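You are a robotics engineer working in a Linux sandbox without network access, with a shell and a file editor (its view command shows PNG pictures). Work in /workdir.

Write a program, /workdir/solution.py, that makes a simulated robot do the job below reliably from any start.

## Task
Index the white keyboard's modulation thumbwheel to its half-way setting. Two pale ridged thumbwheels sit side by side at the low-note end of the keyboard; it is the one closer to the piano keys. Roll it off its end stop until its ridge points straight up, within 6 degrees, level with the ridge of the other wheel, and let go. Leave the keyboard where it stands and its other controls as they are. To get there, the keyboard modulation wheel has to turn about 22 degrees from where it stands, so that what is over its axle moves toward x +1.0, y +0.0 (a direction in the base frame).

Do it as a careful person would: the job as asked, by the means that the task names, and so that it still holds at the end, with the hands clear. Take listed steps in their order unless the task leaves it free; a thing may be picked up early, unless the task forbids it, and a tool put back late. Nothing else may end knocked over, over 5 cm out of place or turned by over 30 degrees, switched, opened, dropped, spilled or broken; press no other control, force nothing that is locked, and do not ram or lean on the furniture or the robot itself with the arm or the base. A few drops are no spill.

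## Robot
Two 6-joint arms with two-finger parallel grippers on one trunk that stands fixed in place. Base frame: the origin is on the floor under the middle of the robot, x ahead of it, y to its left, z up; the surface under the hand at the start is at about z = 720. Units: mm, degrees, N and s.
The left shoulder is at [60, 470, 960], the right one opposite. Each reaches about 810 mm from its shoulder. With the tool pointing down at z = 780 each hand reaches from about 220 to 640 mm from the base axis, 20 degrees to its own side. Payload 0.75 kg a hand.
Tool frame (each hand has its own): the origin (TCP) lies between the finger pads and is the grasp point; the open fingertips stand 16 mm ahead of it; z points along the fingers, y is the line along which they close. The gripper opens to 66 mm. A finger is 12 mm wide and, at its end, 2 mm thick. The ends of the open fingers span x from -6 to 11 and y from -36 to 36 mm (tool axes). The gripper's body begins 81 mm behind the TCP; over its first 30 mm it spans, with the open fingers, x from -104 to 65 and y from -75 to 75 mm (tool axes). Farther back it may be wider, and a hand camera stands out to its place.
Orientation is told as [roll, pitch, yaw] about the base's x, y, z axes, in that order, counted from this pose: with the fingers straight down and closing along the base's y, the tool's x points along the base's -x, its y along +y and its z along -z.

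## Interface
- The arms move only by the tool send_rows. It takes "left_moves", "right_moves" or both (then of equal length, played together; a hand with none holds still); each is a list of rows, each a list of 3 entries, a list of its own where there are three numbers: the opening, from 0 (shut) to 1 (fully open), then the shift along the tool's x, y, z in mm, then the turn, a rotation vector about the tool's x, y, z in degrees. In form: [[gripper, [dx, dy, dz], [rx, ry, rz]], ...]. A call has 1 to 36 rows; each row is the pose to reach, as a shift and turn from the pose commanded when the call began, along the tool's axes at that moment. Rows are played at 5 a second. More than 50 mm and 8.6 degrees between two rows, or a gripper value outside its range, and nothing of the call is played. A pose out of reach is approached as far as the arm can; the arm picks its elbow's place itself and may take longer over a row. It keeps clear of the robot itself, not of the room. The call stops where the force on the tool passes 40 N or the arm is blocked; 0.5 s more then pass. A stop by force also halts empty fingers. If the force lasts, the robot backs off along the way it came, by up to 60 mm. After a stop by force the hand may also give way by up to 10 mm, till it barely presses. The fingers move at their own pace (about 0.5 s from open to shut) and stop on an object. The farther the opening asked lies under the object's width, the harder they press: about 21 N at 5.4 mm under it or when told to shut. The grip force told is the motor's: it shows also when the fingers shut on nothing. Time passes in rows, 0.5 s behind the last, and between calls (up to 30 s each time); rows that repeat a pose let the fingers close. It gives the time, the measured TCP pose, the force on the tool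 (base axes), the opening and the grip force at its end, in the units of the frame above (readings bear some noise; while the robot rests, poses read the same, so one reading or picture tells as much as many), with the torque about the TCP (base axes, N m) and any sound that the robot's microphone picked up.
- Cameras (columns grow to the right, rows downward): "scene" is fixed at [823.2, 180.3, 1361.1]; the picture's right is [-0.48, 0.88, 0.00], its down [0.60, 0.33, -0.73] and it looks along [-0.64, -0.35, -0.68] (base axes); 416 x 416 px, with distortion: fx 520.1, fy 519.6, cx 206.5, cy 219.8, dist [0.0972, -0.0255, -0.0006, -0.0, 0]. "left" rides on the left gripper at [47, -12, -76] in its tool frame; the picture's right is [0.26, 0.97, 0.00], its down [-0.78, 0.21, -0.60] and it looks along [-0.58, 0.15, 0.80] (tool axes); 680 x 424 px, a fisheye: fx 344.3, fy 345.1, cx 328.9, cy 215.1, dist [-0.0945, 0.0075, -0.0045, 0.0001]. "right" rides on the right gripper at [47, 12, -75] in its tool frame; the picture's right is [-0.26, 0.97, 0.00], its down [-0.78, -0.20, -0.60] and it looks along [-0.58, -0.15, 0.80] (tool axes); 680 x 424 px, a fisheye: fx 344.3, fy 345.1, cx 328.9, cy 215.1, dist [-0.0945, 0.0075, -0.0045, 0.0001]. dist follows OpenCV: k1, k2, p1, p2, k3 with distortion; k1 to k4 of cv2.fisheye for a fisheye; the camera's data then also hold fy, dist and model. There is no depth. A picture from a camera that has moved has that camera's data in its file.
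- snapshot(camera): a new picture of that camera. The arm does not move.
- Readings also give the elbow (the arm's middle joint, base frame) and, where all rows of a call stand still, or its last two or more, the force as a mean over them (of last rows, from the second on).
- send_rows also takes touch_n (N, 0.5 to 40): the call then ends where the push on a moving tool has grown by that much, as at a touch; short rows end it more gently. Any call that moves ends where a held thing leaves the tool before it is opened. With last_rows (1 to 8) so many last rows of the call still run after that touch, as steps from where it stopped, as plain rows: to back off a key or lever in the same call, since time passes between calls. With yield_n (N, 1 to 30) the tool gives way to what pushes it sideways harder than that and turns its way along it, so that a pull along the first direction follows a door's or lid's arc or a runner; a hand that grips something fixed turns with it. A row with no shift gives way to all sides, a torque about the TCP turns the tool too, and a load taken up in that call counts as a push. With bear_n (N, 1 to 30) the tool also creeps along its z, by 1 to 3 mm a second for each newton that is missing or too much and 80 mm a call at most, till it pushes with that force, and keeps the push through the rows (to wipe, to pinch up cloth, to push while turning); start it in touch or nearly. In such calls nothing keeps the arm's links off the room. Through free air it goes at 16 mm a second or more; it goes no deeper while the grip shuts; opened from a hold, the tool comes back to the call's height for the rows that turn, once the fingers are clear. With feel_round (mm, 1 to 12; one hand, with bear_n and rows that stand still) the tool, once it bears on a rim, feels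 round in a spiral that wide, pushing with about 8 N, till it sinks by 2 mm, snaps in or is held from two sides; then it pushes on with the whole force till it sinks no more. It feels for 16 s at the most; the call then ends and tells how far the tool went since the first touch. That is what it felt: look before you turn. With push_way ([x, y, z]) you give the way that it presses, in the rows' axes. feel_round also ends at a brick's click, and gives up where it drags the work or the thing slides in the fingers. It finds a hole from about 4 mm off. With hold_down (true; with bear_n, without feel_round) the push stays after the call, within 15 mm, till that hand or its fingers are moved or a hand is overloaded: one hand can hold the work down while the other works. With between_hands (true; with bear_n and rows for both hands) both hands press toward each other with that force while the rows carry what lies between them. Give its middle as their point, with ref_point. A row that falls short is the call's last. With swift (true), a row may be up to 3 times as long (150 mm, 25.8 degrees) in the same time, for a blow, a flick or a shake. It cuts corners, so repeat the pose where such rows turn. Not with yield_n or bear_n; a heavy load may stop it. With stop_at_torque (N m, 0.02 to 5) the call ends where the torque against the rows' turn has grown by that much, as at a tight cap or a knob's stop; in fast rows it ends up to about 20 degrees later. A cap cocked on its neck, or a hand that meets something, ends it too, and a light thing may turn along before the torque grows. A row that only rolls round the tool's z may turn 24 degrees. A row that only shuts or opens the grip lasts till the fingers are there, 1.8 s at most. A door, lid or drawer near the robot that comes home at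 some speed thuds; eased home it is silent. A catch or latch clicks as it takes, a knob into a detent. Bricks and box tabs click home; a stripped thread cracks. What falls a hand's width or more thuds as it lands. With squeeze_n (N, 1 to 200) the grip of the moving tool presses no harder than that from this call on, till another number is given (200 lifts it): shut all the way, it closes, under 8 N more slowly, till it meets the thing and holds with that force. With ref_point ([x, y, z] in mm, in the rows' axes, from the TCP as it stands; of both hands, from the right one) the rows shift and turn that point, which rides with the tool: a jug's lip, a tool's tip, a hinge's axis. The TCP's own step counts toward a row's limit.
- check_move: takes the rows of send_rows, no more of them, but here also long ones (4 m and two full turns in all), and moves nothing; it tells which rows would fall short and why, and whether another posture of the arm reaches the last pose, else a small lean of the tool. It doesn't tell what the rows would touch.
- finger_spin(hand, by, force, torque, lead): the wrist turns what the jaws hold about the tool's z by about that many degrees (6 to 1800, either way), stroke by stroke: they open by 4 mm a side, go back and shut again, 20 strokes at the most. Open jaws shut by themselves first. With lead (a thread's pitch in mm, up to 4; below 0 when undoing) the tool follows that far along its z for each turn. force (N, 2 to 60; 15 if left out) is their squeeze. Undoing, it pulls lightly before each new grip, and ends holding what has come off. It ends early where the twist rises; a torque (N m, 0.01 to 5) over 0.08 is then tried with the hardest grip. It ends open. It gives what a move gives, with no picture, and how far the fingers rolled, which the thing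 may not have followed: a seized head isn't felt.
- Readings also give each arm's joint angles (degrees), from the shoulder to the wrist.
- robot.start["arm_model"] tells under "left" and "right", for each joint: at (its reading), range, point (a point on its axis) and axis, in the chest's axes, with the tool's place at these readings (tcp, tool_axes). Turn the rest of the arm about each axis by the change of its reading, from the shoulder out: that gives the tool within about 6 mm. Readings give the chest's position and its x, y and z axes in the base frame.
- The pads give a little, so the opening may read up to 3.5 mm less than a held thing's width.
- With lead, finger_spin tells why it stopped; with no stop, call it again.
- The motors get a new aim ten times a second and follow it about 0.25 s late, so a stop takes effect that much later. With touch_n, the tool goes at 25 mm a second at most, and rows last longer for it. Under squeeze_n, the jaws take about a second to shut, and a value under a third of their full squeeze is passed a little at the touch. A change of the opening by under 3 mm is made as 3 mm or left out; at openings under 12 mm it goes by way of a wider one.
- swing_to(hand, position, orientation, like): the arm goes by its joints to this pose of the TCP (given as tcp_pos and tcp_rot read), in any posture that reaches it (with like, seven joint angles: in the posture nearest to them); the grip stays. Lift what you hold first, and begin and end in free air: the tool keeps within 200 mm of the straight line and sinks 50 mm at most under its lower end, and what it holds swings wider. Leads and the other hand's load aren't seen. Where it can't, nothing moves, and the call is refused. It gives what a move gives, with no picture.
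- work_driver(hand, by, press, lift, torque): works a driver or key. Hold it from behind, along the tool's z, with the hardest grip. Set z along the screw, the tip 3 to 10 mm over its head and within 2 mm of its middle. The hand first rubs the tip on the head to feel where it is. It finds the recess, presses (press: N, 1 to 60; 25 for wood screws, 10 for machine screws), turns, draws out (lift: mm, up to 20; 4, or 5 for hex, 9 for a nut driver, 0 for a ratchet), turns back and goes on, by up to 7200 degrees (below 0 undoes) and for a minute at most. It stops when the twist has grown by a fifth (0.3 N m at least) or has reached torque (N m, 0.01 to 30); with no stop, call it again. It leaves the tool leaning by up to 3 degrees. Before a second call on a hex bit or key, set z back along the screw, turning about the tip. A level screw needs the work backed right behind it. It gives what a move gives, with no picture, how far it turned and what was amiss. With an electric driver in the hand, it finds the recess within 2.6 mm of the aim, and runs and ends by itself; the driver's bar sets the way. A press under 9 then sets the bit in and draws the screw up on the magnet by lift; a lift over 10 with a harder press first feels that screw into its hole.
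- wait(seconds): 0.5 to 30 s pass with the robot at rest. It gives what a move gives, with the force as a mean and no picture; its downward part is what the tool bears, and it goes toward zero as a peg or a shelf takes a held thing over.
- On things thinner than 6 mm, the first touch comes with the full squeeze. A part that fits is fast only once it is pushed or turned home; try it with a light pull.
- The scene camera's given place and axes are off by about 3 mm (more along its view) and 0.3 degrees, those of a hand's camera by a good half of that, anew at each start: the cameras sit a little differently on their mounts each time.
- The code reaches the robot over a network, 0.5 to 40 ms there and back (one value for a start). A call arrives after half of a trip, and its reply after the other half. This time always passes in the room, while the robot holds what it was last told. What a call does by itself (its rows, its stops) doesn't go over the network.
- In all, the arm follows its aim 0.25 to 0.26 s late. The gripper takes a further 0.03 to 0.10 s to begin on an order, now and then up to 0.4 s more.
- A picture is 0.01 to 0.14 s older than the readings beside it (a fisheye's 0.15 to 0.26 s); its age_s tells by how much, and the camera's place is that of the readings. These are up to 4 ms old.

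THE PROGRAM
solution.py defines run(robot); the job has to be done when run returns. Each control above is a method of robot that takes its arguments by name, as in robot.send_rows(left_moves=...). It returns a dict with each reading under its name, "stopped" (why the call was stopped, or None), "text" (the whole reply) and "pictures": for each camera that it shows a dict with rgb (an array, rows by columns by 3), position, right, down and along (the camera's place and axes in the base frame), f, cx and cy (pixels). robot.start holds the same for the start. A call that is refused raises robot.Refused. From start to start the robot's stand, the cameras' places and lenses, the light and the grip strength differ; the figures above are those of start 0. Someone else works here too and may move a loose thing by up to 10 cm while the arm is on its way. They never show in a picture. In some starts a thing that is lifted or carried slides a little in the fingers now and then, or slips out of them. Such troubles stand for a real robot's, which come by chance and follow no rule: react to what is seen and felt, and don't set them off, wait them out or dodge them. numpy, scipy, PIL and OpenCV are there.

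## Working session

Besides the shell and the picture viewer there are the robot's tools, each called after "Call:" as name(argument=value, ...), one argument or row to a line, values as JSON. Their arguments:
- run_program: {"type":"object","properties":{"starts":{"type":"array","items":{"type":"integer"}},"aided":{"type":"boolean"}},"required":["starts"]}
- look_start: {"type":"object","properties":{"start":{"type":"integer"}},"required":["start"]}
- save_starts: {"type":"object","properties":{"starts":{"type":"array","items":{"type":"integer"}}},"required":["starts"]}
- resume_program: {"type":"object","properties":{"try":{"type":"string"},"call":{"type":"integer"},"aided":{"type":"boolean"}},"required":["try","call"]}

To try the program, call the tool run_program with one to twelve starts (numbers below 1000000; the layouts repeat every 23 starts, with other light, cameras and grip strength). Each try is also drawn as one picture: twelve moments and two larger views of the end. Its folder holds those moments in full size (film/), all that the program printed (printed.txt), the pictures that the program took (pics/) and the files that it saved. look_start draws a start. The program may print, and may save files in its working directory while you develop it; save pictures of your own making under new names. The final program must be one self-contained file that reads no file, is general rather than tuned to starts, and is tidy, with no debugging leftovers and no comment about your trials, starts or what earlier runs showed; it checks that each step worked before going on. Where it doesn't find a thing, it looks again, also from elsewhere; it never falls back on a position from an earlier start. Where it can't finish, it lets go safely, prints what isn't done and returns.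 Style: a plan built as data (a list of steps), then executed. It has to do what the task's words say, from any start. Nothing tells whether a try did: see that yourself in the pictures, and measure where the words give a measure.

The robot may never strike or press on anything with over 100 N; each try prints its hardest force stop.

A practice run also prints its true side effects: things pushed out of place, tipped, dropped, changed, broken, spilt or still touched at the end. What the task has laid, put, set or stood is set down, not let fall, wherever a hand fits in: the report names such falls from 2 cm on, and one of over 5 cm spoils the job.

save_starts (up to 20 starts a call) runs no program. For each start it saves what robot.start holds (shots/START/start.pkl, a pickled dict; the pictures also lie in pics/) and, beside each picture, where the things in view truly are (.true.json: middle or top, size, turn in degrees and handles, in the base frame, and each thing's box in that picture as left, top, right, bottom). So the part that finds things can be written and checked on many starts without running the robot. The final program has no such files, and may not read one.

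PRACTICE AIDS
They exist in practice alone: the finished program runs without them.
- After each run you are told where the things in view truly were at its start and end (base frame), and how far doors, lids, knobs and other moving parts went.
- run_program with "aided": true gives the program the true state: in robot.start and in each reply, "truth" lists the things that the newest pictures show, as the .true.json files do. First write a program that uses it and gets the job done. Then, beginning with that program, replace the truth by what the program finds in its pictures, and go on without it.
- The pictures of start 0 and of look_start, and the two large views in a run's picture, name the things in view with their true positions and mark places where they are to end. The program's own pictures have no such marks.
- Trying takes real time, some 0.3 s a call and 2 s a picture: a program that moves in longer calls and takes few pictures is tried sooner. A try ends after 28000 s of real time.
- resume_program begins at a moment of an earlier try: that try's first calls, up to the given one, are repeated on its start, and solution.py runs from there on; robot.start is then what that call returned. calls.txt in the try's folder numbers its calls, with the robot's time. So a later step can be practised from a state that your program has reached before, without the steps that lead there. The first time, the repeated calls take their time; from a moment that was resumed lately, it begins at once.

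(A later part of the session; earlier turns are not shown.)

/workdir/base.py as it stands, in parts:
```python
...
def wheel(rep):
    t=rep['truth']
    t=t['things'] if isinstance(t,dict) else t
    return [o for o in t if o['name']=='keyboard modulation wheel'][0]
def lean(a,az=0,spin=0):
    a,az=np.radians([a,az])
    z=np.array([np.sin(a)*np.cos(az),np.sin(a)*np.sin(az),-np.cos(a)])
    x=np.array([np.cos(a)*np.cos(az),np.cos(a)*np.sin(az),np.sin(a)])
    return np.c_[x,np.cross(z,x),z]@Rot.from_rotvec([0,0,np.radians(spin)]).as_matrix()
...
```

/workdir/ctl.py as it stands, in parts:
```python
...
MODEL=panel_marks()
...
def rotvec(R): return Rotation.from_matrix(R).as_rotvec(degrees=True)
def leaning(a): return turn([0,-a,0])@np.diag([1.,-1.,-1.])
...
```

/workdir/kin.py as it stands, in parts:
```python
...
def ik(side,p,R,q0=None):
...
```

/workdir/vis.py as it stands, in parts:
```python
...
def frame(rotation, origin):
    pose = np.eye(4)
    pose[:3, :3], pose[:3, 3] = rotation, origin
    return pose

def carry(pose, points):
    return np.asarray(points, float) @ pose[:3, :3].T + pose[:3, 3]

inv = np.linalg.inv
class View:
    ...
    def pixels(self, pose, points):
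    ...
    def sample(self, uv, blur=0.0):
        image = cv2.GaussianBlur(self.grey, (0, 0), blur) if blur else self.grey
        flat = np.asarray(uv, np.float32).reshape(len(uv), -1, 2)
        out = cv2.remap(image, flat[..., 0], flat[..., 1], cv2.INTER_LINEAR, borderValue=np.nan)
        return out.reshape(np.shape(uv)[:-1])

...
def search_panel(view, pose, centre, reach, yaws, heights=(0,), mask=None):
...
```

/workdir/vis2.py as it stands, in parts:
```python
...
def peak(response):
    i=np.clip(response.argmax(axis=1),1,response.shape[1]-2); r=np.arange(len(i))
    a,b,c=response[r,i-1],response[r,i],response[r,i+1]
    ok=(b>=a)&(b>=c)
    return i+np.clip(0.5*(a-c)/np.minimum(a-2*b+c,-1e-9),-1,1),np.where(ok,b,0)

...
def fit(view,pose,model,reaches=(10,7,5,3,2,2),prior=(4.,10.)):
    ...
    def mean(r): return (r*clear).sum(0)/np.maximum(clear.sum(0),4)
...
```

View /workdir/v/a.png

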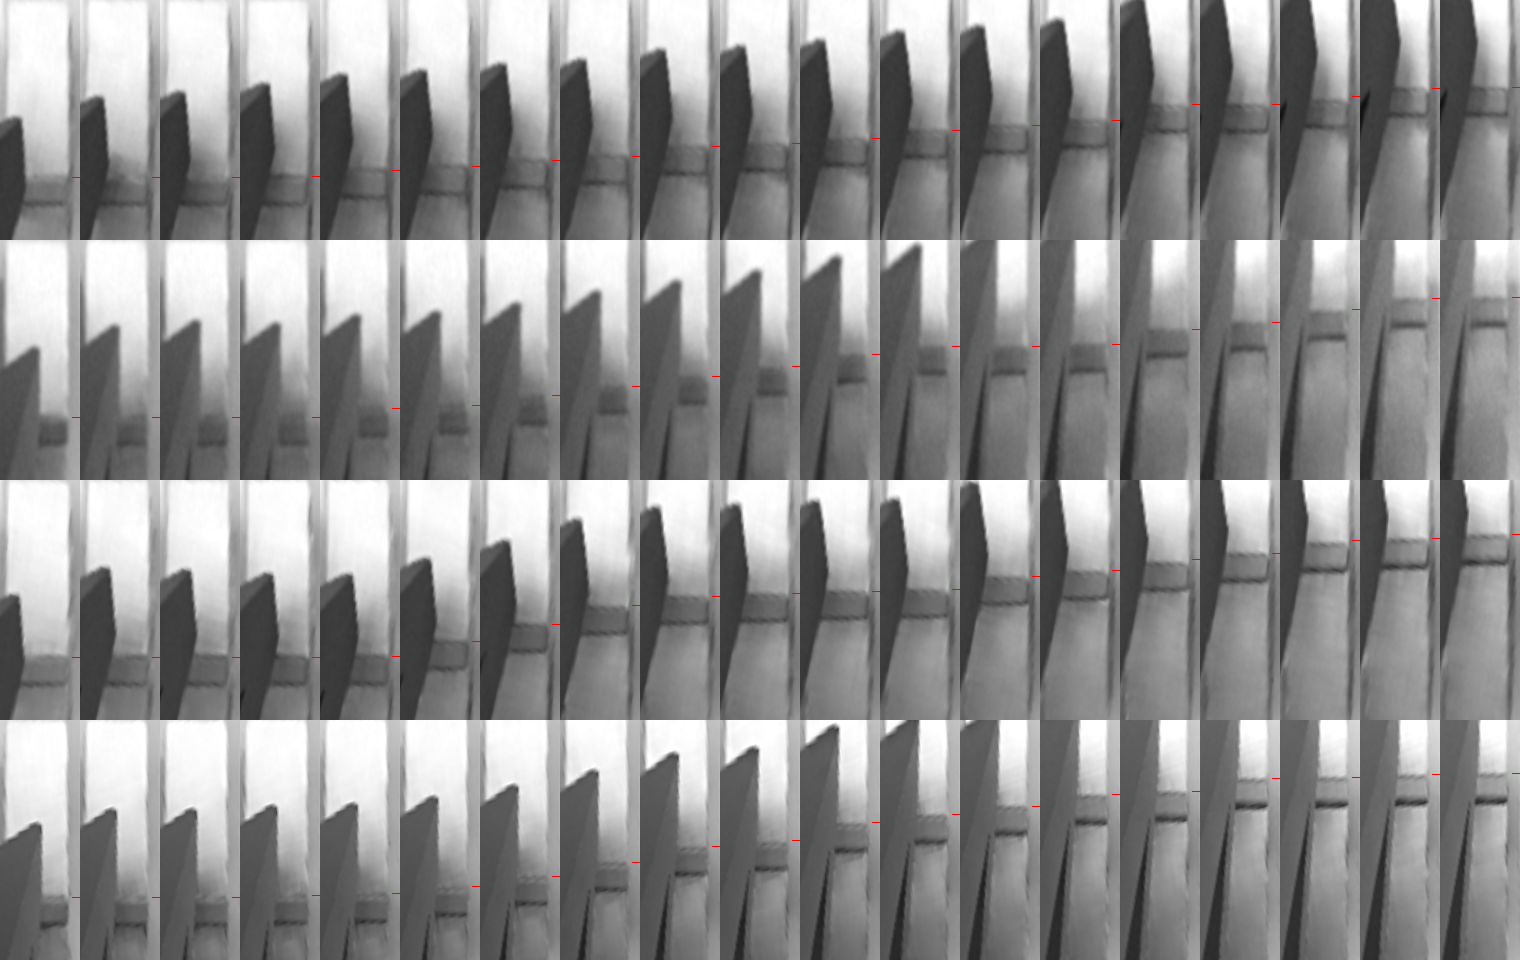

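```bash
cd /workdir && cat > an13.py <<'E'
from ctl import *
from scipy.ndimage import gaussian_filter1d
def ridge(view,camera,y0,y1):
    angles=np.arange(-36,36,0.25)
    a,y=np.meshgrid(np.radians(angles),np.linspace(y0,y1,10))
    shade=view.sample(view.pixels(camera,np.stack([32*np.sin(a),y,32*np.cos(a)-22],-1)))
    p=np.log(np.nan_to_num(shade,nan=1)).mean(0)
    def at(lo,hi): return np.mean([np.roll(p,-k) for k in range(int(lo*4),int(hi*4)+1)],axis=0)
    far=at(3.25,5)-at(0.25,2); near=at(-6.5,-4.75)-at(-3.75,-2)
    band=(far+near+2*np.minimum(far,near))/4
    band[abs(angles)>27]=0
    (i,),(s,)=peak(band[None])
    best=angles[0]+i/4
    return best,s,band[abs(angles-best)>5].max()
for run in ('004_start0','004_start1','004_start2','005_start0','006_start1','006_start2','006_start4'):
    L=pickle.load(open(f'runs/{run}/log.pkl','rb')); out=[]
    for l in L:
        if not l['truth']: continue
        a,s,s2=ridge(View(l['pic']),l['cam'],-4.6,-1.4)
        out.append((l['truth'][0]['now'],a-l['truth'][0]['now'],s,s2))
    out=np.array(out)
    print(run); 
    print(' '.join('%.0f:%.1f/%d/%d'%(t,e,100*s,100*s2) for t,e,s,s2 in out[::(4 if run<'005' else 1)]))
E
python3 an13.py
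```

```text
004_start0
-22:-0.3/25/1 -22:-1.0/19/2 -22:-1.2/15/2 -22:-0.8/15/3 -22:-0.3/13/6 -22:33.8/16/8 -22:45.8/14/8 -22:-0.4/19/1 -22:-0.1/15/2
004_start1
-22:-0.5/26/1 -22:-1.1/23/3 -22:-0.8/24/3 -22:-0.8/24/2 -22:-0.8/25/2 -22:-0.8/18/3 -22:-0.9/19/2 -22:-0.6/19/2 -22:-0.4/22/2
004_start2
-22:-0.2/26/2 -22:-0.6/19/2 -22:-0.6/21/2 -22:-0.5/23/2 -22:-0.2/22/2 -22:-0.5/16/2 -22:-0.4/14/1 -22:-0.2/18/2 -22:-0.3/16/2
005_start0
-22:-0.7/22/1 -22:-0.5/23/1 -22:-0.9/21/2 -22:-0.8/19/2 -22:-0.8/21/2 -22:-1.0/19/2 -22:-0.6/26/2 -22:-1.1/19/2 -22:-0.8/19/2 -22:-0.6/16/2 -20:-4.7/10/2 -19:-0.7/12/7 -18:-0.5/13/6 -17:-0.4/16/5 -14:-0.6/19/5 -14:-0.7/21/4 -12:-0.6/24/3 -10:-0.5/25/3 -9:-0.5/25/4 -8:-0.5/25/5 -4:-0.4/29/5 -4:-0.5/27/10 -2:-1.6/20/7 0:-0.6/21/9 0:-0.6/20/10 0:-0.7/21/10 0:-0.6/21/12 0:-0.6/21/9 0:-0.4/31/7 0:-0.5/27/6 0:-13.1/1/0
006_start1
-22:-0.5/23/2 -22:-0.7/24/2 -22:-0.8/26/2 -22:-0.5/26/3 -22:-1.0/23/3 -22:-0.9/24/2 -22:-0.3/37/2 -22:-0.4/22/2 -22:-0.4/22/2 -22:0.1/16/4 -20:-0.4/22/0 -19:-0.4/22/3 -17:-0.5/26/2 -14:-0.4/28/0 -12:-0.4/27/0 -9:-0.6/29/0 -6:-0.3/31/2 -4:-0.6/29/4 -4:-0.2/32/0 -4:-0.2/32/4 -0:-0.3/32/5 2:-0.3/30/8 5:-0.6/33/8 8:-0.4/27/8 8:-0.2/27/10 8:-0.2/31/9 8:-0.3/29/8 9:-1.0/27/9 10:-0.4/28/9 10:-0.4/26/11 10:-0.5/24/11 10:-0.3/25/13 7:0.0/34/9 7:-0.4/31/11 -0:0.9/36/4 -8:0.9/20/16 -8:-2.9/5/1 -8:-0.3/29/2
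006_start2
-22:-0.2/27/2 -22:-0.5/28/2 -22:-0.6/24/2 -22:-0.6/19/2 -22:-0.4/21/3 -22:-0.6/21/2 -22:-0.7/21/2 -22:-0.4/17/4 -22:-0.3/21/3 -22:-0.2/27/2 -22:-0.3/25/2 -18:-0.4/23/5 -14:-0.2/33/2 -9:-0.5/35/0 -7:-0.4/33/2 -6:-0.6/34/2 -6:-0.5/34/0 -5:-0.5/33/0 -2:-0.5/32/5 -0:-0.7/29/7 2:-1.3/29/5 4:-0.5/32/7 7:-1.1/31/11 8:-0.5/32/12 9:-0.4/29/12 8:-0.3/27/13 4:1.5/29/12 4:-0.3/31/12 4:-0.4/28/10 4:-0.2/32/10 4:-0.3/35/12 0:0.8/33/13 -6:-0.3/30/2 -7:-0.0/31/1 -7:-0.2/31/3
006_start4
-22:-0.7/27/3 -22:-0.6/30/2 -22:-1.0/26/3 -22:-0.9/27/2 -22:-1.1/23/3 -22:-0.7/26/2 -22:-0.7/34/2 -22:-1.3/26/2 -22:-1.3/26/2 -22:-1.0/22/1 -21:-1.1/21/0 -19:-1.1/22/2 -17:-0.9/23/2 -13:-0.8/27/3 -9:-0.7/31/1 -8:-1.0/31/0 -3:-0.7/33/5 -1:-0.7/36/9 1:-0.4/37/9 4:-0.4/38/9 4:-0.4/37/11 8:-0.6/34/11 8:-0.5/33/13 9:-0.5/32/13 9:-0.5/33/13 9:-0.5/32/15 8:-0.3/34/15 5:-0.2/37/12 2:-0.4/38/15 1:-0.3/36/12 -7:0.5/34/4 -7:15.2/2/0 -7:-0.5/35/4
```

```bash
cd /workdir && cat > an14.py <<'E'
from kin import *
from ctl import leaning
np.set_printoptions(precision=0,suppress=True,linewidth=200)
for x in (410,460,508,540,570,608):
    out=[]
    for y in (-160,-100,-60,-10,5):
        ok=None
        for a in (30,38,45,52,60,68):
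            R=leaning(a); good=True
            for p in ([x+20,y,755],[x-55,y,855]):
                q,c=ik('right',np.array(p)-R@[-1,-9,16],R,[52,45,0,78,-44,43,-87]); good&=c<.01
            if good: ok=(a,q[1].round(),q[3].round()); break
        out.append(ok)
    print(x,[None if o is None else tuple(map(int,o)) for o in out])
E
python3 an14.py
cat > an15.py <<'E'
from ctl import *
import json
for s in range(0,20,2):
    st=pickle.load(open(f'shots/{s}/start.pkl','rb')); o=[]
    for cam in ('scene','left','right'):
        v=View(st['pictures'][cam]); sc,p=search_panel(v,v.read_pose,(500,0,758),330,range(-30,31,5))
        o.append('%s %.2f %s'%(cam,sc,p[:2,3].round()))
    print(s,o,st['left_tcp_pos'],st['right_tcp_pos'])
E
python3 an15.py
```

```text
410 [(30, 13, 117), (30, 21, 105), (30, 27, 95), (30, 34, 82), (30, 37, 77)]
460 [(30, 18, 111), (30, 25, 98), (30, 31, 88), (30, 38, 74), (30, 41, 69)]
508 [(30, 22, 103), (30, 30, 90), (30, 35, 80), (30, 43, 65), (30, 46, 60)]
540 [(30, 26, 97), (30, 33, 84), (30, 39, 74), (38, 46, 64), (45, 47, 64)]
570 [(30, 30, 90), (30, 37, 77), (30, 43, 66), (52, 48, 67), None]
608 [(30, 35, 81), (30, 42, 67), (45, 45, 70), None, None]
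0 ['scene 0.86 [510. -66.]', 'left 0.34 [206. 274.]', 'right 0.49 [ 488. -286.]'] [333.2, 120.1, 1021.9] [413.3, -285.0, 1010.3]
2 ['scene 0.73 [502. -20.]', 'left 0.36 [488.  14.]', 'right 0.60 [520. -28.]'] [372.1, 190.6, 966.2] [318.3, -155.9, 1031.1]
4 ['scene 0.77 [506.  44.]', 'left 0.33 [ 510. -284.]', 'right 0.49 [ 496. -103.]'] [327.5, 133.8, 990.9] [383.0, -167.7, 972.2]
6 ['scene 0.82 [506. -66.]', 'left 0.44 [ 303. -304.]', 'right 0.54 [ 496. -207.]'] [284.8, 54.0, 1041.6] [408.2, -269.9, 998.5]
8 ['scene 0.83 [508. -10.]', 'left 0.52 [500. -38.]', 'right 0.56 [496. -12.]'] [377.4, 180.9, 1014.2] [321.8, -147.8, 1011.6]
10 ['scene 0.84 [506.  38.]', 'left 0.32 [ 639. -250.]', 'right 0.68 [492.  40.]'] [361.5, 210.8, 976.7] [282.2, -67.4, 1029.2]
12 ['scene 0.83 [508.  -6.]', 'left 0.44 [514. -36.]', 'right 0.50 [506. -20.]'] [397.5, 128.4, 957.4] [386.1, -159.4, 949.8]
14 ['scene 0.84 [516. -12.]', 'left 0.44 [ 315. -127.]', 'right 0.58 [506. -16.]'] [336.8, 109.3, 980.0] [320.4, -151.5, 1031.1]
16 ['scene 0.83 [500. -10.]', 'left 0.54 [498. -12.]', 'right 0.52 [502. -80.]'] [385.0, 162.7, 956.4] [383.0, -167.2, 962.8]
18 ['scene 0.87 [508. -12.]', 'left 0.57 [518. -16.]', 'right 0.58 [492.  -6.]'] [373.1, 187.9, 1026.3] [323.9, -143.8, 1031.5]
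```

```bash
cd /workdir && cat > an16.py <<'E'
from ctl import *
rng=np.random.default_rng(0)
good=[];bad=[];conv={}
for run in ('004_start0','004_start1','005_start0','006_start1','006_start2','006_start4'):
    L=pickle.load(open(f'runs/{run}/log.pkl','rb'))
    for l in L[:3]+L[5::6]+L[-2:]:
        v=View(l['pic'])
        for mag in (0,3,6,10,15,22,28):
            d=rng.normal(size=3); d[2]*=.5; d*=mag/np.linalg.norm(d)
            r=fit(v,frame(np.eye(3),d)@l['cam'],MODEL)
            if r is None: conv.setdefault(mag,[]).append(0); continue
            c,i=r; n=(abs(i['r'])<.5).sum(); e=np.linalg.norm(carry(c@inv(l['cam']),[0,0,10])-[0,0,10])
            (good if e<1 else bad).append((n,n/len(i['r']),e)); conv.setdefault(mag,[]).append(e<1)
good,bad=np.array(good),np.array(bad)
print('good',np.percentile(good,[0,2,10,50],axis=0)); print('bad',bad[np.argsort(-bad[:,0])][:12])
print({k:round(np.mean(v),2) for k,v in conv.items()})
E
python3 an16.py
```

```text
good [[ 92.     0.91   0.  ]
 [ 93.     0.92   0.  ]
 [115.     0.95   0.  ]
 [138.5    0.98   0.  ]]
bad [[109.     0.89   6.04]
 [107.     0.87   6.  ]
 [105.     0.85   6.03]
 [ 94.     0.93  12.03]
 [ 91.     0.67   7.1 ]
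 [ 86.     0.91  14.03]
 [ 85.     0.91  12.03]
 [ 82.     0.94  11.95]
 [ 79.     0.9   13.65]
 [ 79.     0.9   13.64]
 [ 77.     0.83   7.78]
 [ 74.     0.86  14.26]]
{0: np.float64(1.0), 3: np.float64(1.0), 6: np.float64(0.93), 10: np.float64(0.11), 15: np.float64(0.0), 22: np.float64(0.0), 28: np.float64(0.0)}
```

```bash
cd /workdir && cat > an16.py <<'E'
from ctl import *
rng=np.random.default_rng(0)
good=[];bad=[];conv={};drift=[]
cross=(abs(MODEL[:,5])>.9)
for run in ('004_start0','004_start1','004_start2','005_start0','006_start1','006_start2','006_start4'):
    L=pickle.load(open(f'runs/{run}/log.pkl','rb'))
    for a,b in zip(L,L[1:]):
        g=a['cam']@inv(View(a['pic']).read_pose)@View(b['pic']).read_pose
        drift.append((np.linalg.norm(carry(g@inv(b['cam']),[0,0,0])),np.linalg.norm(rotvec((g@inv(b['cam']))[:3,:3]))))
    for l in L[:3]+L[5::6]+L[-2:]:
        v=View(l['pic'])
        for mag in (0,6,8,10,12,15,28):
            d=rng.normal(size=3); d[2]*=.5; d*=mag/np.linalg.norm(d)
            r=fit(v,frame(np.eye(3),d)@l['cam'],MODEL)
            if r is None: continue
            c,i=r; ok=abs(i['r'])<.5; e=np.linalg.norm(carry(c@inv(l['cam']),[0,0,10])-[0,0,10])
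            (good if e<1 else bad).append((ok.sum(),(ok&cross[i['idx']]).sum(),e))
good,bad=np.array(good),np.array(bad)
print('good',np.percentile(good,[0,2,10,50],axis=0)); print('bad',bad[np.argsort(-bad[:,1])][:12]);print(bad[np.argsort(-bad[:,0])][:8])
print(np.percentile(drift,[50,90,99,100],axis=0))
E
python3 an16.py
```

```text
good [[ 93.   37.    0. ]
 [ 97.   38.    0. ]
 [118.8  45.    0. ]
 [140.   53.    0. ]]
bad [[71.   66.    3.43]
 [51.   46.    4.14]
 [48.   45.    4.25]
 [58.   45.    3.22]
 [47.   45.    3.24]
 [47.   44.    3.55]
 [58.   44.    2.97]
 [58.   42.    5.1 ]
 [57.   42.   28.15]
 [48.   41.    3.52]
 [49.   41.    3.34]
 [56.   41.    3.43]]
[[109.    13.     6.04]
 [107.     7.     6.03]
 [ 95.     8.     6.01]
 [ 94.     7.     5.99]
 [ 92.     0.    12.  ]
 [ 92.     0.    12.01]
 [ 91.    20.     7.1 ]
 [ 85.     0.    12.03]]
[[0.35 0.05]
 [0.92 0.14]
 [2.37 0.55]
 [4.75 0.63]]
```

Create /workdir/main.py:
```python
"""Roll the keyboard's modulation wheel until its ridge points straight up.

The scene camera finds the keyboard. One hand then leans over the wheels with its camera on the far
side, so that it looks straight down past the fingertips. Each of its pictures is fitted to the
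outlines on the wheel panel, which tells where the fingertip truly is and how the ridge stands. One
fingertip bears lightly on the rim and rolls it in small steps, with a picture after each.

Panel frame: the origin is on the panel's top, over the modulation wheel's axle; x points away from
the player, y toward the bend wheel, z up. Wheel angles count from straight up, toward +x.
"""
from collections import namedtuple

import cv2
import numpy as np
from numpy.linalg import inv, norm
from scipy.spatial.transform import Rotation

# The keyboard (mm).
PANEL_HEIGHT = 758.0
AXLE_Z = -22.0
RIM_RADIUS = 32.0
WHEEL_Y = 0.75
WHEEL_PITCH = 28.06
WHEEL_STRIP = 5.5            # half the width of a wheel, less a margin

# The hand (mm).
FULL_OPENING = 66.0
WORK_OPENING = 18.0          # one finger is on the rim, the other over blank panel; the camera sees between
TIP = np.array([-1.3, -WORK_OPENING / 2, 16.0])     # the working finger's lowest corner, in tool axes
TIP_Y = WHEEL_Y + 0.75       # the track of that corner on the rim
PRESS_DEPTH = 9.0            # how far the soft arm is aimed below the rim, which gives about 5 N

# Places of the fingertip in the panel frame (mm).
SEARCH_SPOTS = [(-55, 4, 95), (-45, -20, 120), (-60, 25, 80)]
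READ_SPOTS = [(-50, 3, 70), (-58, -5, 62), (-55, 8, 85)]
FINGERTIP_SPOTS = [(-37, 2, 45), (-34, -5, 40), (-31, 6, 36)]
GLIDE_PATH = [(-18, 0, 19), (-10, 0, 11), (-4, 0, 5.5), (-0.7, 0, 2.5)]     # from the landing place
CLEAR_SPOT = (-70, 0, 140)

# Wheel angles (degrees).
TOLERANCE = 3.5
FORWARD_GOAL = -1.3          # the last step carries the ridge on a little
BACKWARD_GOAL = -2.0

MOST_SETBACKS = 8


class Trouble(Exception):
    """A step did not have the effect that it should have."""


# ---------------------------------------------------------------------------------------- geometry

def turn(rotvec):
    return Rotation.from_rotvec(np.asarray(rotvec, float), degrees=True).as_matrix()


def rotvec(rotation):
    return Rotation.from_matrix(rotation).as_rotvec(degrees=True)


def frame(rotation, origin):
    pose = np.eye(4)
    pose[:3, :3], pose[:3, 3] = rotation, origin
    return pose


def carry(pose, points):
    return np.asarray(points, float) @ pose[:3, :3].T + pose[:3, 3]


def tool_axes(roll_pitch_yaw):
    return Rotation.from_euler("xyz", roll_pitch_yaw, degrees=True).as_matrix() @ np.diag([-1.0, 1.0, -1.0])


def leaning(angle):
    """Tool axes with the fingers pointing down and ahead, and the camera on the far side."""
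    return turn([0, -angle, 0]) @ np.diag([1.0, -1.0, -1.0])


def on_rim(angle, y):
    angle, y = np.broadcast_arrays(np.radians(angle), y)
    return np.stack([RIM_RADIUS * np.sin(angle), y, AXLE_Z + RIM_RADIUS * np.cos(angle)], axis=-1)


def about_axle(point):
    """A point's distance from the wheel's axle, and its angle about it."""
    x, z = point[0], point[2] - AXLE_Z
    return np.hypot(x, z), np.degrees(np.arctan2(x, z))


# ---------------------------------------------------------------------------------------- pictures

class View:
    """A picture with its lens, and the pose that the readings give its camera."""

    def __init__(self, picture):
        self.picture = picture
        self.grey = picture["rgb"].astype(np.float32).mean(axis=2) + 1.0
        axes = np.column_stack([picture[key] for key in ("right", "down", "along")])
        self.read_pose = frame(Rotation.from_matrix(axes).as_matrix(), picture["position"])

    def pixels(self, camera, points):
        """Where the points show if the camera has this pose; far off the picture if it can't see them."""
        lens, k = self.picture, self.picture["dist"]
        x, y, z = np.moveaxis(carry(inv(camera), points), -1, 0)
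        r = np.hypot(x, y) + 1e-9
        angle = np.arctan2(r, z)
        if lens["model"] == "fisheye":
            a2, widest = angle ** 2, 1.02
            s = angle * (1 + a2 * (k[0] + a2 * (k[1] + a2 * (k[2] + a2 * k[3])))) / r
            u, v = x * s, y * s
        else:
            z, widest = np.maximum(z, 1e-3), 0.8
            a, b, r2 = x / z, y / z, (r / z) ** 2
            s = 1 + r2 * (k[0] + r2 * (k[1] + r2 * k[4]))
            u = a * s + 2 * k[2] * a * b + k[3] * (r2 + 2 * a * a)
            v = b * s + 2 * k[3] * a * b + k[2] * (r2 + 2 * b * b)
        uv = np.stack([lens["cx"] + lens["f"] * u, lens["cy"] + lens["fy"] * v], axis=-1)
        return np.where((angle < widest)[..., None], uv, -1e3)

    def sample(self, uv, blur=0.0):
        """The brightness at these pixels; NaN outside the picture."""
        image = cv2.GaussianBlur(self.grey, (0, 0), blur) if blur else self.grey
        flat = np.asarray(uv, np.float32).reshape(len(uv), -1, 2)
        shades = cv2.remap(image, flat[..., 0], flat[..., 1], cv2.INTER_LINEAR, borderValue=np.nan)
        return shades.reshape(np.shape(uv)[:-1])


def peaks(rows):
    """Each row's highest place, between samples, and its height (0 if the row rises to its end)."""
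    row = np.arange(len(rows))
    best = np.clip(rows.argmax(axis=1), 1, rows.shape[1] - 2)
    before, top, after = rows[row, best - 1], rows[row, best], rows[row, best + 1]
    between = np.clip(0.5 * (before - after) / np.minimum(before - 2 * top + after, -1e-9), -1, 1)
    return best + between, np.where((top >= before) & (top >= after), top, 0)


# ---------------------------------------------------------------------- rough search for the panel

SKETCH_HALF = 160            # mm
SKETCH_CELLS = 161
CELL = 2 * SKETCH_HALF / SKETCH_CELLS


def sketch(yaw):
    """The keyboard's low-note end from above (rows along x): its shades, and where they are known."""
    fine = 2
    size = 2 * SKETCH_HALF * fine
    shade, known = np.full((size, size), 0.5, np.float32), np.zeros((size, size), np.float32)

    def box(image, *bounds, value):
        x0, x1, y0, y1 = (int((bound + SKETCH_HALF) * fine) for bound in bounds)
        image[x0:x1, y0:y1] = value

    box(known, -68, 75, -145, 72, value=1)
    box(shade, -58, 100, -48.5, 61, value=1)                    # wheel panel
    box(shade, -50, 100, -160, 0, value=1)                      # white keys and the panel behind them
    box(shade, -50, 38, -50.5, -48.5, value=0.2)                # gaps round the keys
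    box(shade, 36, 38, -160, -48.5, value=0.3)
    for y in (-71, -93.5, -131, -153.5):                        # black keys
        box(shade, -11, 38, y - 5.5, y + 5.5, value=0.15)
    for y, end in ((-71, -11), (-91.4, -11), (-111.8, 38), (-132.2, -11)):      # gaps between white keys
        box(shade, -50, end, y - 0.5, y + 0.5, value=0.3)
    for y in (0, WHEEL_PITCH):                                  # slots and wheels
        box(shade, -28, 28, y - 9, y + 9, value=0.75)
        box(shade, -19, 19, y - 6, y + 6, value=0.92)
    for x, y, dx, dy in ((-20, -32, 4, 7), (0, -32, 4, 7), (20, -32, 4, 7), (64, 8, 5, 10), (64, 34, 5, 10)):
        box(shade, x - dx, x + dx, y - dy, y + dy, value=0.65)  # buttons
    box(shade, -48, -44, -20, 31, value=0.8)                    # maker's name
    spin = cv2.getRotationMatrix2D((size / 2 - 0.5, size / 2 - 0.5), yaw, 1)
    return [cv2.resize(cv2.warpAffine(image, spin, (size, size), borderMode=cv2.BORDER_REPLICATE),
                       (SKETCH_CELLS, SKETCH_CELLS), interpolation=cv2.INTER_AREA) for image in (shade, known)]


def detail(image, valid):
    """The image without its grain and without the slow changes of light."""
    def mean(span):
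        return cv2.GaussianBlur(image * valid, (0, 0), span / CELL) / (
            cv2.GaussianBlur(valid, (0, 0), span / CELL) + 1e-4)
    return (mean(1.8) - mean(9)) * valid


def search_panel(view, centre, reach, yaws, heights):
    """Slide the sketch over the picture as it would look from above; give the best score and pose."""
    def sweep(image, pattern):
        return cv2.filter2D(image, -1, pattern, borderType=cv2.BORDER_CONSTANT)

    cells = int((reach + 100) / CELL)
    offsets = np.arange(-cells, cells + 1) * CELL
    x, y = np.meshgrid(centre[0] + offsets, centre[1] + offsets, indexing="ij")
    outside = (abs(x - centre[0]) > reach) | (abs(y - centre[1]) > reach)
    best_score, best_pose = -np.inf, None
    for height in heights:
        top = view.sample(view.pixels(view.read_pose, np.stack([x, y, np.full_like(x, height)], axis=-1)), 0.8)
        valid = np.isfinite(top).astype(np.float32)
        top = detail(np.nan_to_num(top), valid)
        for yaw in yaws:
            shade, known = sketch(yaw)
            shade = detail(shade, known)
            score = sweep(top, shade) / np.sqrt(np.maximum(sweep(top ** 2, known) * sweep(valid, shade ** 2), 1.0))
            score *= np.clip(2 * sweep(valid, known) / known.sum(), 0, 1)
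            score[outside] = -1
            at = np.unravel_index(score.argmax(), score.shape)
            if score[at] > best_score:
                best_score, best_pose = score[at], frame(turn([0, 0, yaw]), [x[at], y[at], height])
    return best_score, best_pose


# --------------------------------------------------------------------------- exact fit to outlines

# A mark is a row of kind, point and direction. It lies on an edge from bright to dark, on a thin dark
# line, or on a dark dot.
EDGE, LINE, DOT = range(3)


def strung(kind, start, end, count):
    way = np.subtract(end, start) / norm(np.subtract(end, start))
    return [[kind, *point, *way] for point in np.linspace(start, end, count)]


def panel_marks():
    marks = []
    for y in (0.0, WHEEL_PITCH):                                # ends and sides of the wheels' slots
        for s in (1, -1):
            marks += strung(EDGE, (s * 28.07 - 0.1, y - s * 5, 0), (s * 28.07 - 0.1, y + s * 5, 0), 6)
            for x in (21, -21):
                marks += strung(EDGE, (x + s * 3, y + s * 9.32, 0), (x - s * 3, y + s * 9.32, 0), 4)
    marks += strung(EDGE, (-50, 61.4, -0.75), (100, 61.4, -0.75), 31)       # side and front of the case
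    marks += strung(EDGE, (-58.86, -45, -0.5), (-58.86, 52, -0.5), 20)
    marks += strung(EDGE, (35, -48.8, 0), (-46, -48.8, 0), 21)              # side and back of the key well
    for y in (-58, -82, -105, -119):
        marks += strung(EDGE, (38.84, y - 3, 0), (38.84, y + 3, 0), 3)
    marks += strung(LINE, (52.48, -52, 0), (52.48, -120, 0), 14)            # printed line behind the keys
    for y in (-71.25, -91.74, -112.23):                                     # gaps between white keys
        marks += strung(LINE, (-46, y, -2), (-16, y, -2), 7)
    for y in (-12.0, 40.3):                                                 # the wheels' scales
        marks += strung(DOT, (-24, y, 0), (24, y, 0), 9)
    return np.array(marks)


def finger_marks(opening):
    """The outlines of both fingertips as the hand's camera sees them, in tool axes."""
    marks = []
    for s in (1, -1):
        front = np.array([9.0, s * opening / 2, TIP[2]])
        back = np.array([TIP[0], s * opening / 2, TIP[2]])
        outer = front + [0, s * 0.1, 0]
        up_front, up_back = np.array([0.217, s * 0.377, -1]), np.array([-0.176, 0, -1])
        for start, end, count in ((outer + 16 * up_front, outer + 2 * up_front, 12),
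                                  (front + 0.15 * (back - front), front + 0.85 * (back - front), 10),
                                  (back + 2 * up_back, back + 11 * up_back, 7)):
            marks += strung(EDGE, *(start, end)[::s], count)
    return np.array(marks)


def find_outlines(view, camera, marks, reach):
    """Seek edges and lines across their run; give the marks found, their pixels and their normals."""
    kind, points = marks[:, 0], marks[:, 1:4]
    uv = view.pixels(camera, points)
    along = view.pixels(camera, points + 0.5 * marks[:, 4:]) - uv
    along /= norm(along, axis=1, keepdims=True) + 1e-9
    across = np.stack([along[:, 1], -along[:, 0]], axis=1)
    bright = view.sample((uv - 4 * across)[:, None])
    white = np.nanpercentile(bright, 75) if np.isfinite(bright).any() else 255.0
    pad = 6
    offsets = np.arange(-2 * reach - pad, 2 * reach + pad + 1) / 2
    grid = (uv[:, None, None] + offsets[:, None, None] * across[:, None, None]
            + np.array([-1.5, 0, 1.5])[:, None] * along[:, None, None])
    profiles = view.sample(grid, 0.7).mean(axis=2) / white

    def at(half_pixels):
        return profiles[:, pad + half_pixels:len(offsets) - pad + half_pixels]

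    edge = at(-2) - at(2)
    line = (0.5 * (at(-4) + at(4)) - at(0)) * (np.minimum(at(-6), at(6)) > 0.45)
    response = np.nan_to_num(np.where((kind == EDGE)[:, None], edge, line) * (at(-5) > 0.45))
    if reach > 2:
        response = response * np.exp(-0.5 * (offsets[pad:-pad] / (1.2 * reach)) ** 2)
    place, strength = peaks(response)
    found = np.flatnonzero((kind != DOT) & (strength > 0.03))
    return found, (uv + (place / 2 - reach)[:, None] * across)[found], across[found], white


def find_dots(view, camera, marks, reach, white):
    """Seek the dots; each one found counts twice, once for its column and once for its row."""
    dots = np.flatnonzero(marks[:, 0] == DOT)
    if reach > 5 or not len(dots):
        return np.zeros(0, int), np.zeros((0, 2)), np.zeros((0, 2))
    uv = view.pixels(camera, marks[dots, 1:4])
    offsets = np.arange(-2 * reach, 2 * reach + 1) / 2
    grid = uv[:, None, None] + np.stack(np.meshgrid(offsets, offsets), axis=-1)
    around = view.sample(grid, 2.2)
    darkness = np.nan_to_num((1 - view.sample(grid, 0.9) / around) * (around > 0.5 * white))
    each = np.arange(len(dots))
    row, column = np.unravel_index(darkness.reshape(len(dots), -1).argmax(axis=1), darkness.shape[1:])
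    (u, u_strength), (v, v_strength) = peaks(darkness[each, row]), peaks(darkness[each, :, column])
    found = np.minimum(u_strength, v_strength) > 0.025
    pixels = (uv + np.stack([u, v], axis=1) / 2 - reach)[found]
    return np.repeat(dots[found], 2), np.repeat(pixels, 2, axis=0), np.tile(np.eye(2), (found.sum(), 1))


def fit_camera(view, guess, marks, reaches, doubt):
    """Move the camera till the marks lie on what it shows; give its pose and the marks that agree.

    The marks are sought within each of the reaches (pixels) in turn; doubt is how far the guess may be
    off, in degrees and mm.
    """
    def moved(change):
        return frame(turn(change[:3]), change[3:]) @ guess

    def misses(change):
        return ((view.pixels(moved(change), marks[found, 1:4]) - pixels) * normals).sum(axis=1)

    change = np.zeros(6)
    prior = np.diag(np.repeat(doubt, 3) ** -2.0)
    for reach in reaches:
        *outlines, white = find_outlines(view, moved(change), marks, reach)
        dots = find_dots(view, moved(change), marks, reach, white)
        found, pixels, normals = (np.concatenate(pair) for pair in zip(outlines, dots))
        if len(found) < 20:
            return guess, marks[:0]
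        scale = max(0.25 * reach, 0.5)
        for _ in range(5):
            miss = misses(change)
            slopes = np.stack([(misses(change + 1e-3 * axis) - miss) / 1e-3 for axis in np.eye(6)], axis=1)
            weighted = slopes.T / (1 + (miss / scale) ** 2) / (0.8 * scale) ** 2
            change = change - np.linalg.solve(weighted @ slopes + prior, weighted @ miss + prior @ change)
    return moved(change), marks[found[abs(misses(change)) < 0.5]]


def fit_panel(view, guess):
    """The camera's pose in the panel frame, or None unless marks of both directions bear it out."""
    for shift in np.vstack([np.zeros(3), 6 * np.eye(3), -6 * np.eye(3)]):
        camera, agreeing = fit_camera(view, frame(np.eye(3), shift) @ guess, panel_marks(),
                                      (10, 7, 5, 3, 2, 2), (4.0, 10.0))
        crosswise = abs(agreeing[:, 5]) > 0.9
        if crosswise.sum() >= 28 and (~crosswise).sum() >= 36:
            return camera
    return None


def read_ridge(view, camera, y_from, y_to, expected=0.0, spread=27.0):
    """The angle of the ridge, a dark band across this strip of a rim, or None if there is no such band."""
    step = 0.25
    angles = np.arange(-36, 36, step)
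    shades = view.sample(view.pixels(camera, on_rim(angles, np.linspace(y_from, y_to, 10)[:, None])))
    profile = np.log(np.nan_to_num(shades, nan=1.0)).mean(axis=0)

    def between(low, high):
        return np.mean([np.roll(profile, -k) for k in range(round(low / step), round(high / step) + 1)], axis=0)

    far_edge = between(2.75, 4.5) - between(-0.25, 1.5)
    near_edge = between(-7.0, -5.25) - between(-4.25, -2.5)
    band = (far_edge + near_edge + 2 * np.minimum(far_edge, near_edge)) / 4
    band[(abs(angles - expected) > spread) | (abs(angles) > 27)] = 0
    (place,), (strength,) = peaks(band[None])
    return angles[0] + place * step if strength > 0.1 else None


# -------------------------------------------------------------------------------------------- arms

class Hand:
    """One arm. Its aim is the pose last commanded; its pose is the one last read."""

    def __init__(self, robot, side):
        self.robot, self.side = robot, side
        self.sign = 1 if side == "left" else -1
        self.take_reading(robot.start)
        self.aim, self.opening, self.turned = self.pose, FULL_OPENING, False
        self.mount = inv(self.pose) @ View(robot.start["pictures"][side]).read_pose
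        self.tip = TIP
        self.turning_way = [frame(tool_axes([0, 0, -self.sign * 90]), [380, self.sign * 200, 960]),
                            frame(tool_axes([0, 0, -self.sign * 179]), [400, self.sign * 160, 930])]

    def take_reading(self, reply):
        self.pose = frame(tool_axes(reply[self.side + "_tcp_rot"]), reply[self.side + "_tcp_pos"])
        self.width = reply[self.side + "_width"]
        self.joints = reply[self.side + "_joint angles"]

    def follow(self, poses, rest=1):
        rows = []
        for pose in poses + poses[-1:] * rest:
            step = inv(self.aim) @ pose
            rows.append([self.opening / FULL_OPENING, step[:3, 3].tolist(), rotvec(step[:3, :3]).tolist()])
        reply = self.robot.send_rows(**{self.side + "_moves": rows})
        self.take_reading(reply)
        self.aim = poses[-1]
        if reply["stopped"] or norm(self.pose[:3, 3] - self.aim[:3, 3]) > 50:
            self.aim = self.pose
            raise Trouble(f"the {self.side} arm did not get there ({reply['stopped'] or 'it fell short'})")

    def move(self, goal, stride=30, rest=1):
        step = inv(self.aim) @ goal
        shift, spin = step[:3, 3], rotvec(step[:3, :3])
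        count = int(np.ceil(max(1, norm(shift) / stride, norm(spin) / 7)))
        self.follow([self.aim @ frame(turn(spin * k / count), shift * k / count) for k in range(1, count + 1)], rest)

    def open_to(self, opening):
        if opening != self.opening:
            self.opening = opening
            self.follow([self.aim], rest=4)
        if abs(self.width - opening) > 3:
            raise Trouble(f"the {self.side} fingers stand {self.width:.0f} mm apart, not {opening:.0f}")

    def lift(self, angle):
        """Raise the hand by the shoulder alone, so that no other joint's play moves the fingertip about."""
        model = self.robot.start["arm_model"][self.side]
        axis = turn(np.multiply(model["axis"][0], self.joints[0] - model["at"][0])) @ model["axis"][1]
        self.follow([frame(turn(-part * axis), self.shoulder - turn(-part * axis) @ self.shoulder) @ self.aim
                     for part in np.linspace(0, angle, 9)[1:]])

    @property
    def shoulder(self):
        return np.add(self.robot.start["chest position"], self.robot.start["arm_model"][self.side]["point"][1])

    def turn_in(self):
        """Bring the hand to the middle, turning it so that its camera comes to the far side."""
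        if not self.turned:
            for pose in self.turning_way:
                self.move(pose, stride=40, rest=0)
            self.turned = True

    def park(self):
        if self.turned:
            for pose in reversed(self.turning_way):
                self.move(pose, stride=40, rest=0)
            self.turned = False
        self.move(frame(tool_axes([0, 0, 0]), [330, self.sign * 330, 1020]), stride=40)

    def look(self):
        view = View(self.robot.snapshot(camera=self.side)["pictures"][self.side])
        self.pose = view.read_pose @ inv(self.mount)
        return view


# ----------------------------------------------------------------------------------------- the job

class Job:
    def __init__(self, robot):
        self.robot = robot
        self.left, self.right = Hand(robot, "left"), Hand(robot, "right")
        self.hand = None         # the working hand
        self.lean = None         # its axes for the work, in the panel frame
        self.panel = None        # the panel's rough pose in the base frame
        self.read_panel = None   # its pose as it would be if the working arm's readings were true
        self.view = None         # the working hand's newest picture
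        self.camera = None       # the pose of that picture's camera in the panel frame
        self.angle = None        # the ridge's angle

    # What is known.

    @property
    def tool(self):
        return inv(self.read_panel) @ self.hand.pose

    @property
    def tip(self):
        return carry(self.tool, self.hand.tip)

    @property
    def centred(self):
        return abs(self.angle) <= TOLERANCE

    def overviews(self):
        """Pictures of the table, from ever new places."""
        if self.panel is None:
            yield View(self.robot.start["pictures"]["scene"])
        for hand in (self.left, self.right):
            hand.park()
        yield View(self.robot.snapshot(camera="scene")["pictures"]["scene"])
        for hand in (self.right, self.left):
            hand.turn_in()
            for y in (30, 180):
                hand.move(frame(leaning(38), [440, hand.sign * y, PANEL_HEIGHT + 150]))
                yield hand.look()
            hand.park()

    def locate(self):
        """Take a picture and work out from it where the hand truly is; tell whether that could be done."""
        view, camera = self.hand.look(), None
        if self.read_panel is not None:
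            camera = fit_panel(view, inv(self.read_panel) @ view.read_pose)
        if camera is None:
            yaws = rotvec(self.panel[:3, :3])[2] + np.arange(-15, 16, 3)
            _, rough = search_panel(view, self.panel[:3, 3], 130, yaws, PANEL_HEIGHT + np.array([-12, 0, 12]))
            camera = fit_panel(view, inv(rough) @ view.read_pose)
        if camera is not None:
            self.view, self.camera, self.read_panel = view, camera, view.read_pose @ inv(camera)
        return camera is not None

    # Moves in the panel frame.

    def shift(self, step, spin=np.eye(3)):
        """Shift the fingertip and turn the hand about it, then see where it has got to."""
        hand, axes = self.hand, self.panel[:3, :3]
        tip = carry(hand.aim, hand.tip) + axes @ step
        rotation = axes @ spin @ axes.T @ hand.aim[:3, :3]
        hand.move(frame(rotation, tip - rotation @ hand.tip))
        if not self.locate():
            raise Trouble("the hand's camera has lost the wheel panel")

    def steer(self, spot, within):
        """Bring the fingertip to a spot in free air, with the hand at its working lean."""
        for _ in range(5):
            self.shift(spot - self.tip, self.lean @ self.tool[:3, :3].T)
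            if norm(spot - self.tip) < within:
                return
        raise Trouble("the hand does not settle where it is sent")

    # The steps.

    def find_keyboard(self):
        for view in self.overviews():
            score, panel = search_panel(view, (500, 0), 330, range(-30, 31, 5), [PANEL_HEIGHT])
            if score > 0.6:
                self.panel, self.read_panel = panel, None
                return
        raise Trouble("no camera shows the keyboard's wheels")

    def reach_over_wheels(self):
        self.hand, idle = (self.right, self.left) if self.panel[1, 3] < 12 else (self.left, self.right)
        distance = norm((self.panel[:3, 3] - self.hand.shoulder)[:2])
        self.lean = leaning(np.interp(distance, (660, 690), (38, 50)))
        idle.park()
        self.hand.turn_in()
        for spot in SEARCH_SPOTS:
            self.hand.move(self.panel @ frame(self.lean, spot - self.lean @ self.hand.tip))
            if self.locate():
                return
        raise Trouble("the hand's camera does not find the wheel panel")

    def read_wheels(self):
        """Measure the ridge against that of the bend wheel, with the fingers clear of both."""
        self.hand.open_to(FULL_OPENING)
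        for spot in READ_SPOTS:
            self.steer(spot, within=8)
            own, other = (read_ridge(self.view, self.camera, y - WHEEL_STRIP, y + WHEEL_STRIP)
                          for y in (WHEEL_Y, WHEEL_Y + WHEEL_PITCH))
            if own is not None and other is not None and abs(other) < 2.5:
                self.angle = own - other
                return
        raise Trouble("the two ridges cannot be made out")

    def find_fingertips(self):
        """See where the fingertips lie before the camera, against the white of the keyboard."""
        hand = self.hand
        for spot in FINGERTIP_SPOTS:
            self.steer(spot, within=4)
            mount, agreeing = fit_camera(self.view, hand.mount, finger_marks(hand.width),
                                         (12, 8, 5, 3, 2, 2), (0.3, 3.0))
            if min((agreeing[:, 2] > 0).sum(), (agreeing[:, 2] < 0).sum()) >= 16:
                hand.tip = carry(hand.mount @ inv(mount), TIP)
                return
        raise Trouble("the fingertips cannot be made out")

    def hover_over_rim(self):
        """Glide to just over the rim beside the ridge, only ever ahead and down, so no joint reverses."""
        if self.centred:
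            return
        self.hand.open_to(WORK_OPENING)
        landing = on_rim(self.angle + (9 if self.angle < 0 else -14), TIP_Y)
        for offset in GLIDE_PATH:
            for _ in range(4):
                ahead, aside, up = landing + offset - self.tip
                self.shift([max(ahead, 0), aside, min(up, 0)])
                ahead, aside, up = landing + offset - self.tip
                if max(ahead, abs(aside), -up) < 2:
                    break
        if norm(landing + GLIDE_PATH[-1] - self.tip) > 4:
            raise Trouble("the fingertip has not come over the rim")

    def roll_wheel(self):
        """Bear on the rim and roll it. Letting go after a roll backward takes the wheel farther back."""
        if self.centred:
            return
        way, goal = (1, FORWARD_GOAL) if self.angle < 0 else (-1, BACKWARD_GOAL)
        pressed = 0.0
        for _ in range(50):
            remaining = way * (goal - self.angle)
            if remaining <= 0:
                return
            size = np.clip(0.2 * remaining, 0.6, 1.3)
            ahead, down = way * size, 0.15
            if pressed < PRESS_DEPTH:
                # The leaning wrist gives way forward under the growing load, which itself rolls the wheel.
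                ahead, down = (0.4 if way > 0 else -1.0) * size, size
            off_track = TIP_Y - self.tip[1]
            before = self.tip
            self.shift([ahead, 0.4 * (off_track - np.clip(off_track, -1, 1)), -down])
            pressed += down - (before[2] - self.tip[2])
            self.follow_ridge(before)
        raise Trouble("the wheel does not follow the fingertip")

    def follow_ridge(self, tip_before):
        """Read the ridge beside the finger; where it doesn't show, reckon it from the fingertip's way."""
        radius, bearing = about_axle(self.tip)
        if radius < RIM_RADIUS - 4 or abs(bearing) > 32 or abs(self.tip[1] - TIP_Y) > 5.5:
            raise Trouble("the fingertip has slid off the rim")
        if radius < RIM_RADIUS + 1.5:
            self.angle += bearing - about_axle(tip_before)[1]
        rim_side = WHEEL_Y - WHEEL_STRIP
        seen = read_ridge(self.view, self.camera, rim_side, max(self.tip[1] - 2.5, rim_side + 0.8), self.angle, 9)
        if seen is not None:
            self.angle = seen

    def let_go(self):
        self.hand.lift(6)
        if self.tip[2] < 25:
            raise Trouble("the fingertip has not left the wheel")

    def check_ridge(self):
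        self.read_wheels()
        if not self.centred:
            raise Trouble(f"the ridge stands at {self.angle:+.1f} degrees")

    def withdraw(self):
        self.hand.move(frame(np.eye(3), self.panel[:3, :3] @ (CLEAR_SPOT - self.tip)) @ self.hand.aim)

    def get_clear(self):
        """Take the finger off the keyboard after a setback."""
        if self.read_panel is not None and self.tip[2] < 35:
            try:
                self.hand.lift(6)
            except (Trouble, self.robot.Refused) as trouble:
                print(f"Could not lift the hand: {trouble}")


Step = namedtuple("Step", "name action fall_back_to")

PLAN = [
    Step("find the keyboard", Job.find_keyboard, "find the keyboard"),
    Step("reach over the wheels", Job.reach_over_wheels, "find the keyboard"),
    Step("read the wheels", Job.read_wheels, "find the keyboard"),
    Step("find the fingertips", Job.find_fingertips, "read the wheels"),
    Step("hover over the rim", Job.hover_over_rim, "read the wheels"),
    Step("roll the wheel", Job.roll_wheel, "read the wheels"),
    Step("let go", Job.let_go, "read the wheels"),
    Step("check the ridge", Job.check_ridge, "read the wheels"),
    Step("withdraw", Job.withdraw, "read the wheels"),
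]


def run(robot):
    job = Job(robot)
    names = [step.name for step in PLAN]
    index = setbacks = 0
    while index < len(PLAN):
        step = PLAN[index]
        try:
            step.action(job)
            index += 1
        except (Trouble, robot.Refused) as trouble:
            print(f"Setback in '{step.name}': {trouble}")
            job.get_clear()
            setbacks += 1
            if setbacks > MOST_SETBACKS:
                print("The modulation wheel is not known to be half-way. Not done: " + ", ".join(names[index:]))
                return
            index = names.index(step.fall_back_to)
    print(f"Done: the ridge stands {job.angle:+.1f} degrees from that of the other wheel.")
```

```text
New file created successfully at /workdir/main.py
```

```bash
cd /workdir && cat > t1.py <<'E'
import pickle,time,numpy as np
import main as M
np.set_printoptions(precision=2,suppress=True,linewidth=200)
for s in range(0,20,4):
    st=pickle.load(open(f'shots/{s}/start.pkl','rb'))
    sc,p=M.search_panel(M.View(st['pictures']['scene']),(500,0),330,range(-30,31,5),[758.]); print(s,round(float(sc),2),p[:3,3])
for run in ('005_start0','006_start1','006_start2','006_start4'):
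    L=pickle.load(open(f'runs/{run}/log.pkl','rb')); e=[];r=[];t=time.time()
    for l in L:
        v=M.View(l['pic']); c=M.fit_panel(v,M.frame(np.eye(3),[2,1,-1])@l['cam'])
        e.append(np.nan if c is None else np.linalg.norm((c@np.linalg.inv(l['cam']))[:3,3]))
        a=M.read_ridge(v,l['cam'],-4.75,-1.2); r.append(np.nan if a is None else a-l['truth'][0]['now'])
    print(run,np.max(e),(time.time()-t)/len(L),np.array(r).round(1))
    l=L[2]; v=M.View(l['pic']); m,a=M.fit_camera(v,l['mount'],M.finger_marks(66),(12,8,5,3,2,2),(.3,3.)); print(M.carry(l['mount']@np.linalg.inv(m),[9,0,16]),(a[:,2]>0).sum(),(a[:,2]<0).sum())
E
python3 t1.py
cat > trace.py <<'E'


_locate = Job.locate
_follow = Job.follow_ridge
def _traced_locate(self):
    ok = _locate(self)
    print("  tip", np.round(self.tip, 1) if ok else None, "r,a", np.round(about_axle(self.tip), 1) if ok else None, "angle", self.angle and round(self.angle, 1), file=_out, flush=True)
    return ok
Job.locate = _traced_locate
_out = open("trace.txt", "w")
def _named(step):
    def action(job):
        print(step.name, file=_out, flush=True)
        step.action(job)
    return Step(step.name, action, step.fall_back_to)
PLAN = [_named(s) for s in PLAN]
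E
cat main.py trace.py > solution.py
```

```text
0 0.86 [509.94 -65.59 758.  ]
4 0.77 [505.96  43.73 758.  ]
8 0.83 [507.95  -9.94 758.  ]
12 0.83 [507.95  -5.96 758.  ]
16 0.83 [500.    -9.94 758.  ]
005_start0 0.004963161076677515 0.028992260656049176 [-0.2 -0.  -0.3 -0.3 -0.3 -0.5 -0.1 -0.5 -0.3 -0.1 -4.2 -0.2 -0.   0.1 -0.1 -0.2 -0.1 -0.   0.   0.1  0.1  0.  -1.1 -0.1 -0.1 -0.2 -0.1 -0.2  0.1  0.   nan]
[10.03 -0.9  16.63] 22 23
006_start1 0.007938933358897686 0.028484802497060674 [-0.  -0.2 -0.3 -0.1 -0.5 -0.4  0.2  0.1  0.1  0.5  0.1  0.1 -0.   0.2  0.1 -0.1  0.2 -0.1  0.3  0.3  0.2  0.2 -0.1  0.1  0.3  0.3  0.2 -0.6  0.1  0.1  0.1  0.2  0.5  0.1  1.4  1.4  nan  0.2]
[ 7.38 -1.25 16.66] 29 27
006_start2 0.0032623531275612766 0.02945232391357422 [ 0.2  0.1 -0.1 -0.1  0.1 -0.1 -0.2  0.1  0.2  0.3  0.2  0.2  0.3 -0.   0.1 -0.1 -0.  -0.   0.  -0.2 -0.8 -0.  -0.6  0.   0.1  0.2  2.   0.2  0.1  0.3  0.2  1.3  0.2  0.5  0.3]
[ 5.76 -0.5  19.54] 24 25
006_start4 0.0059329137279343904 0.029196999289772728 [-0.3 -0.2 -0.5 -0.4 -0.6 -0.2 -0.3 -0.8 -0.7 -0.5 -0.6 -0.6 -0.3 -0.2 -0.2 -0.5 -0.2 -0.1  0.1  0.1  0.1 -0.1  0.   0.   0.1 -0.   0.3  0.3  0.1  0.2  1.   nan  0. ]
[11.52  0.51 13.44] 25 29
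```

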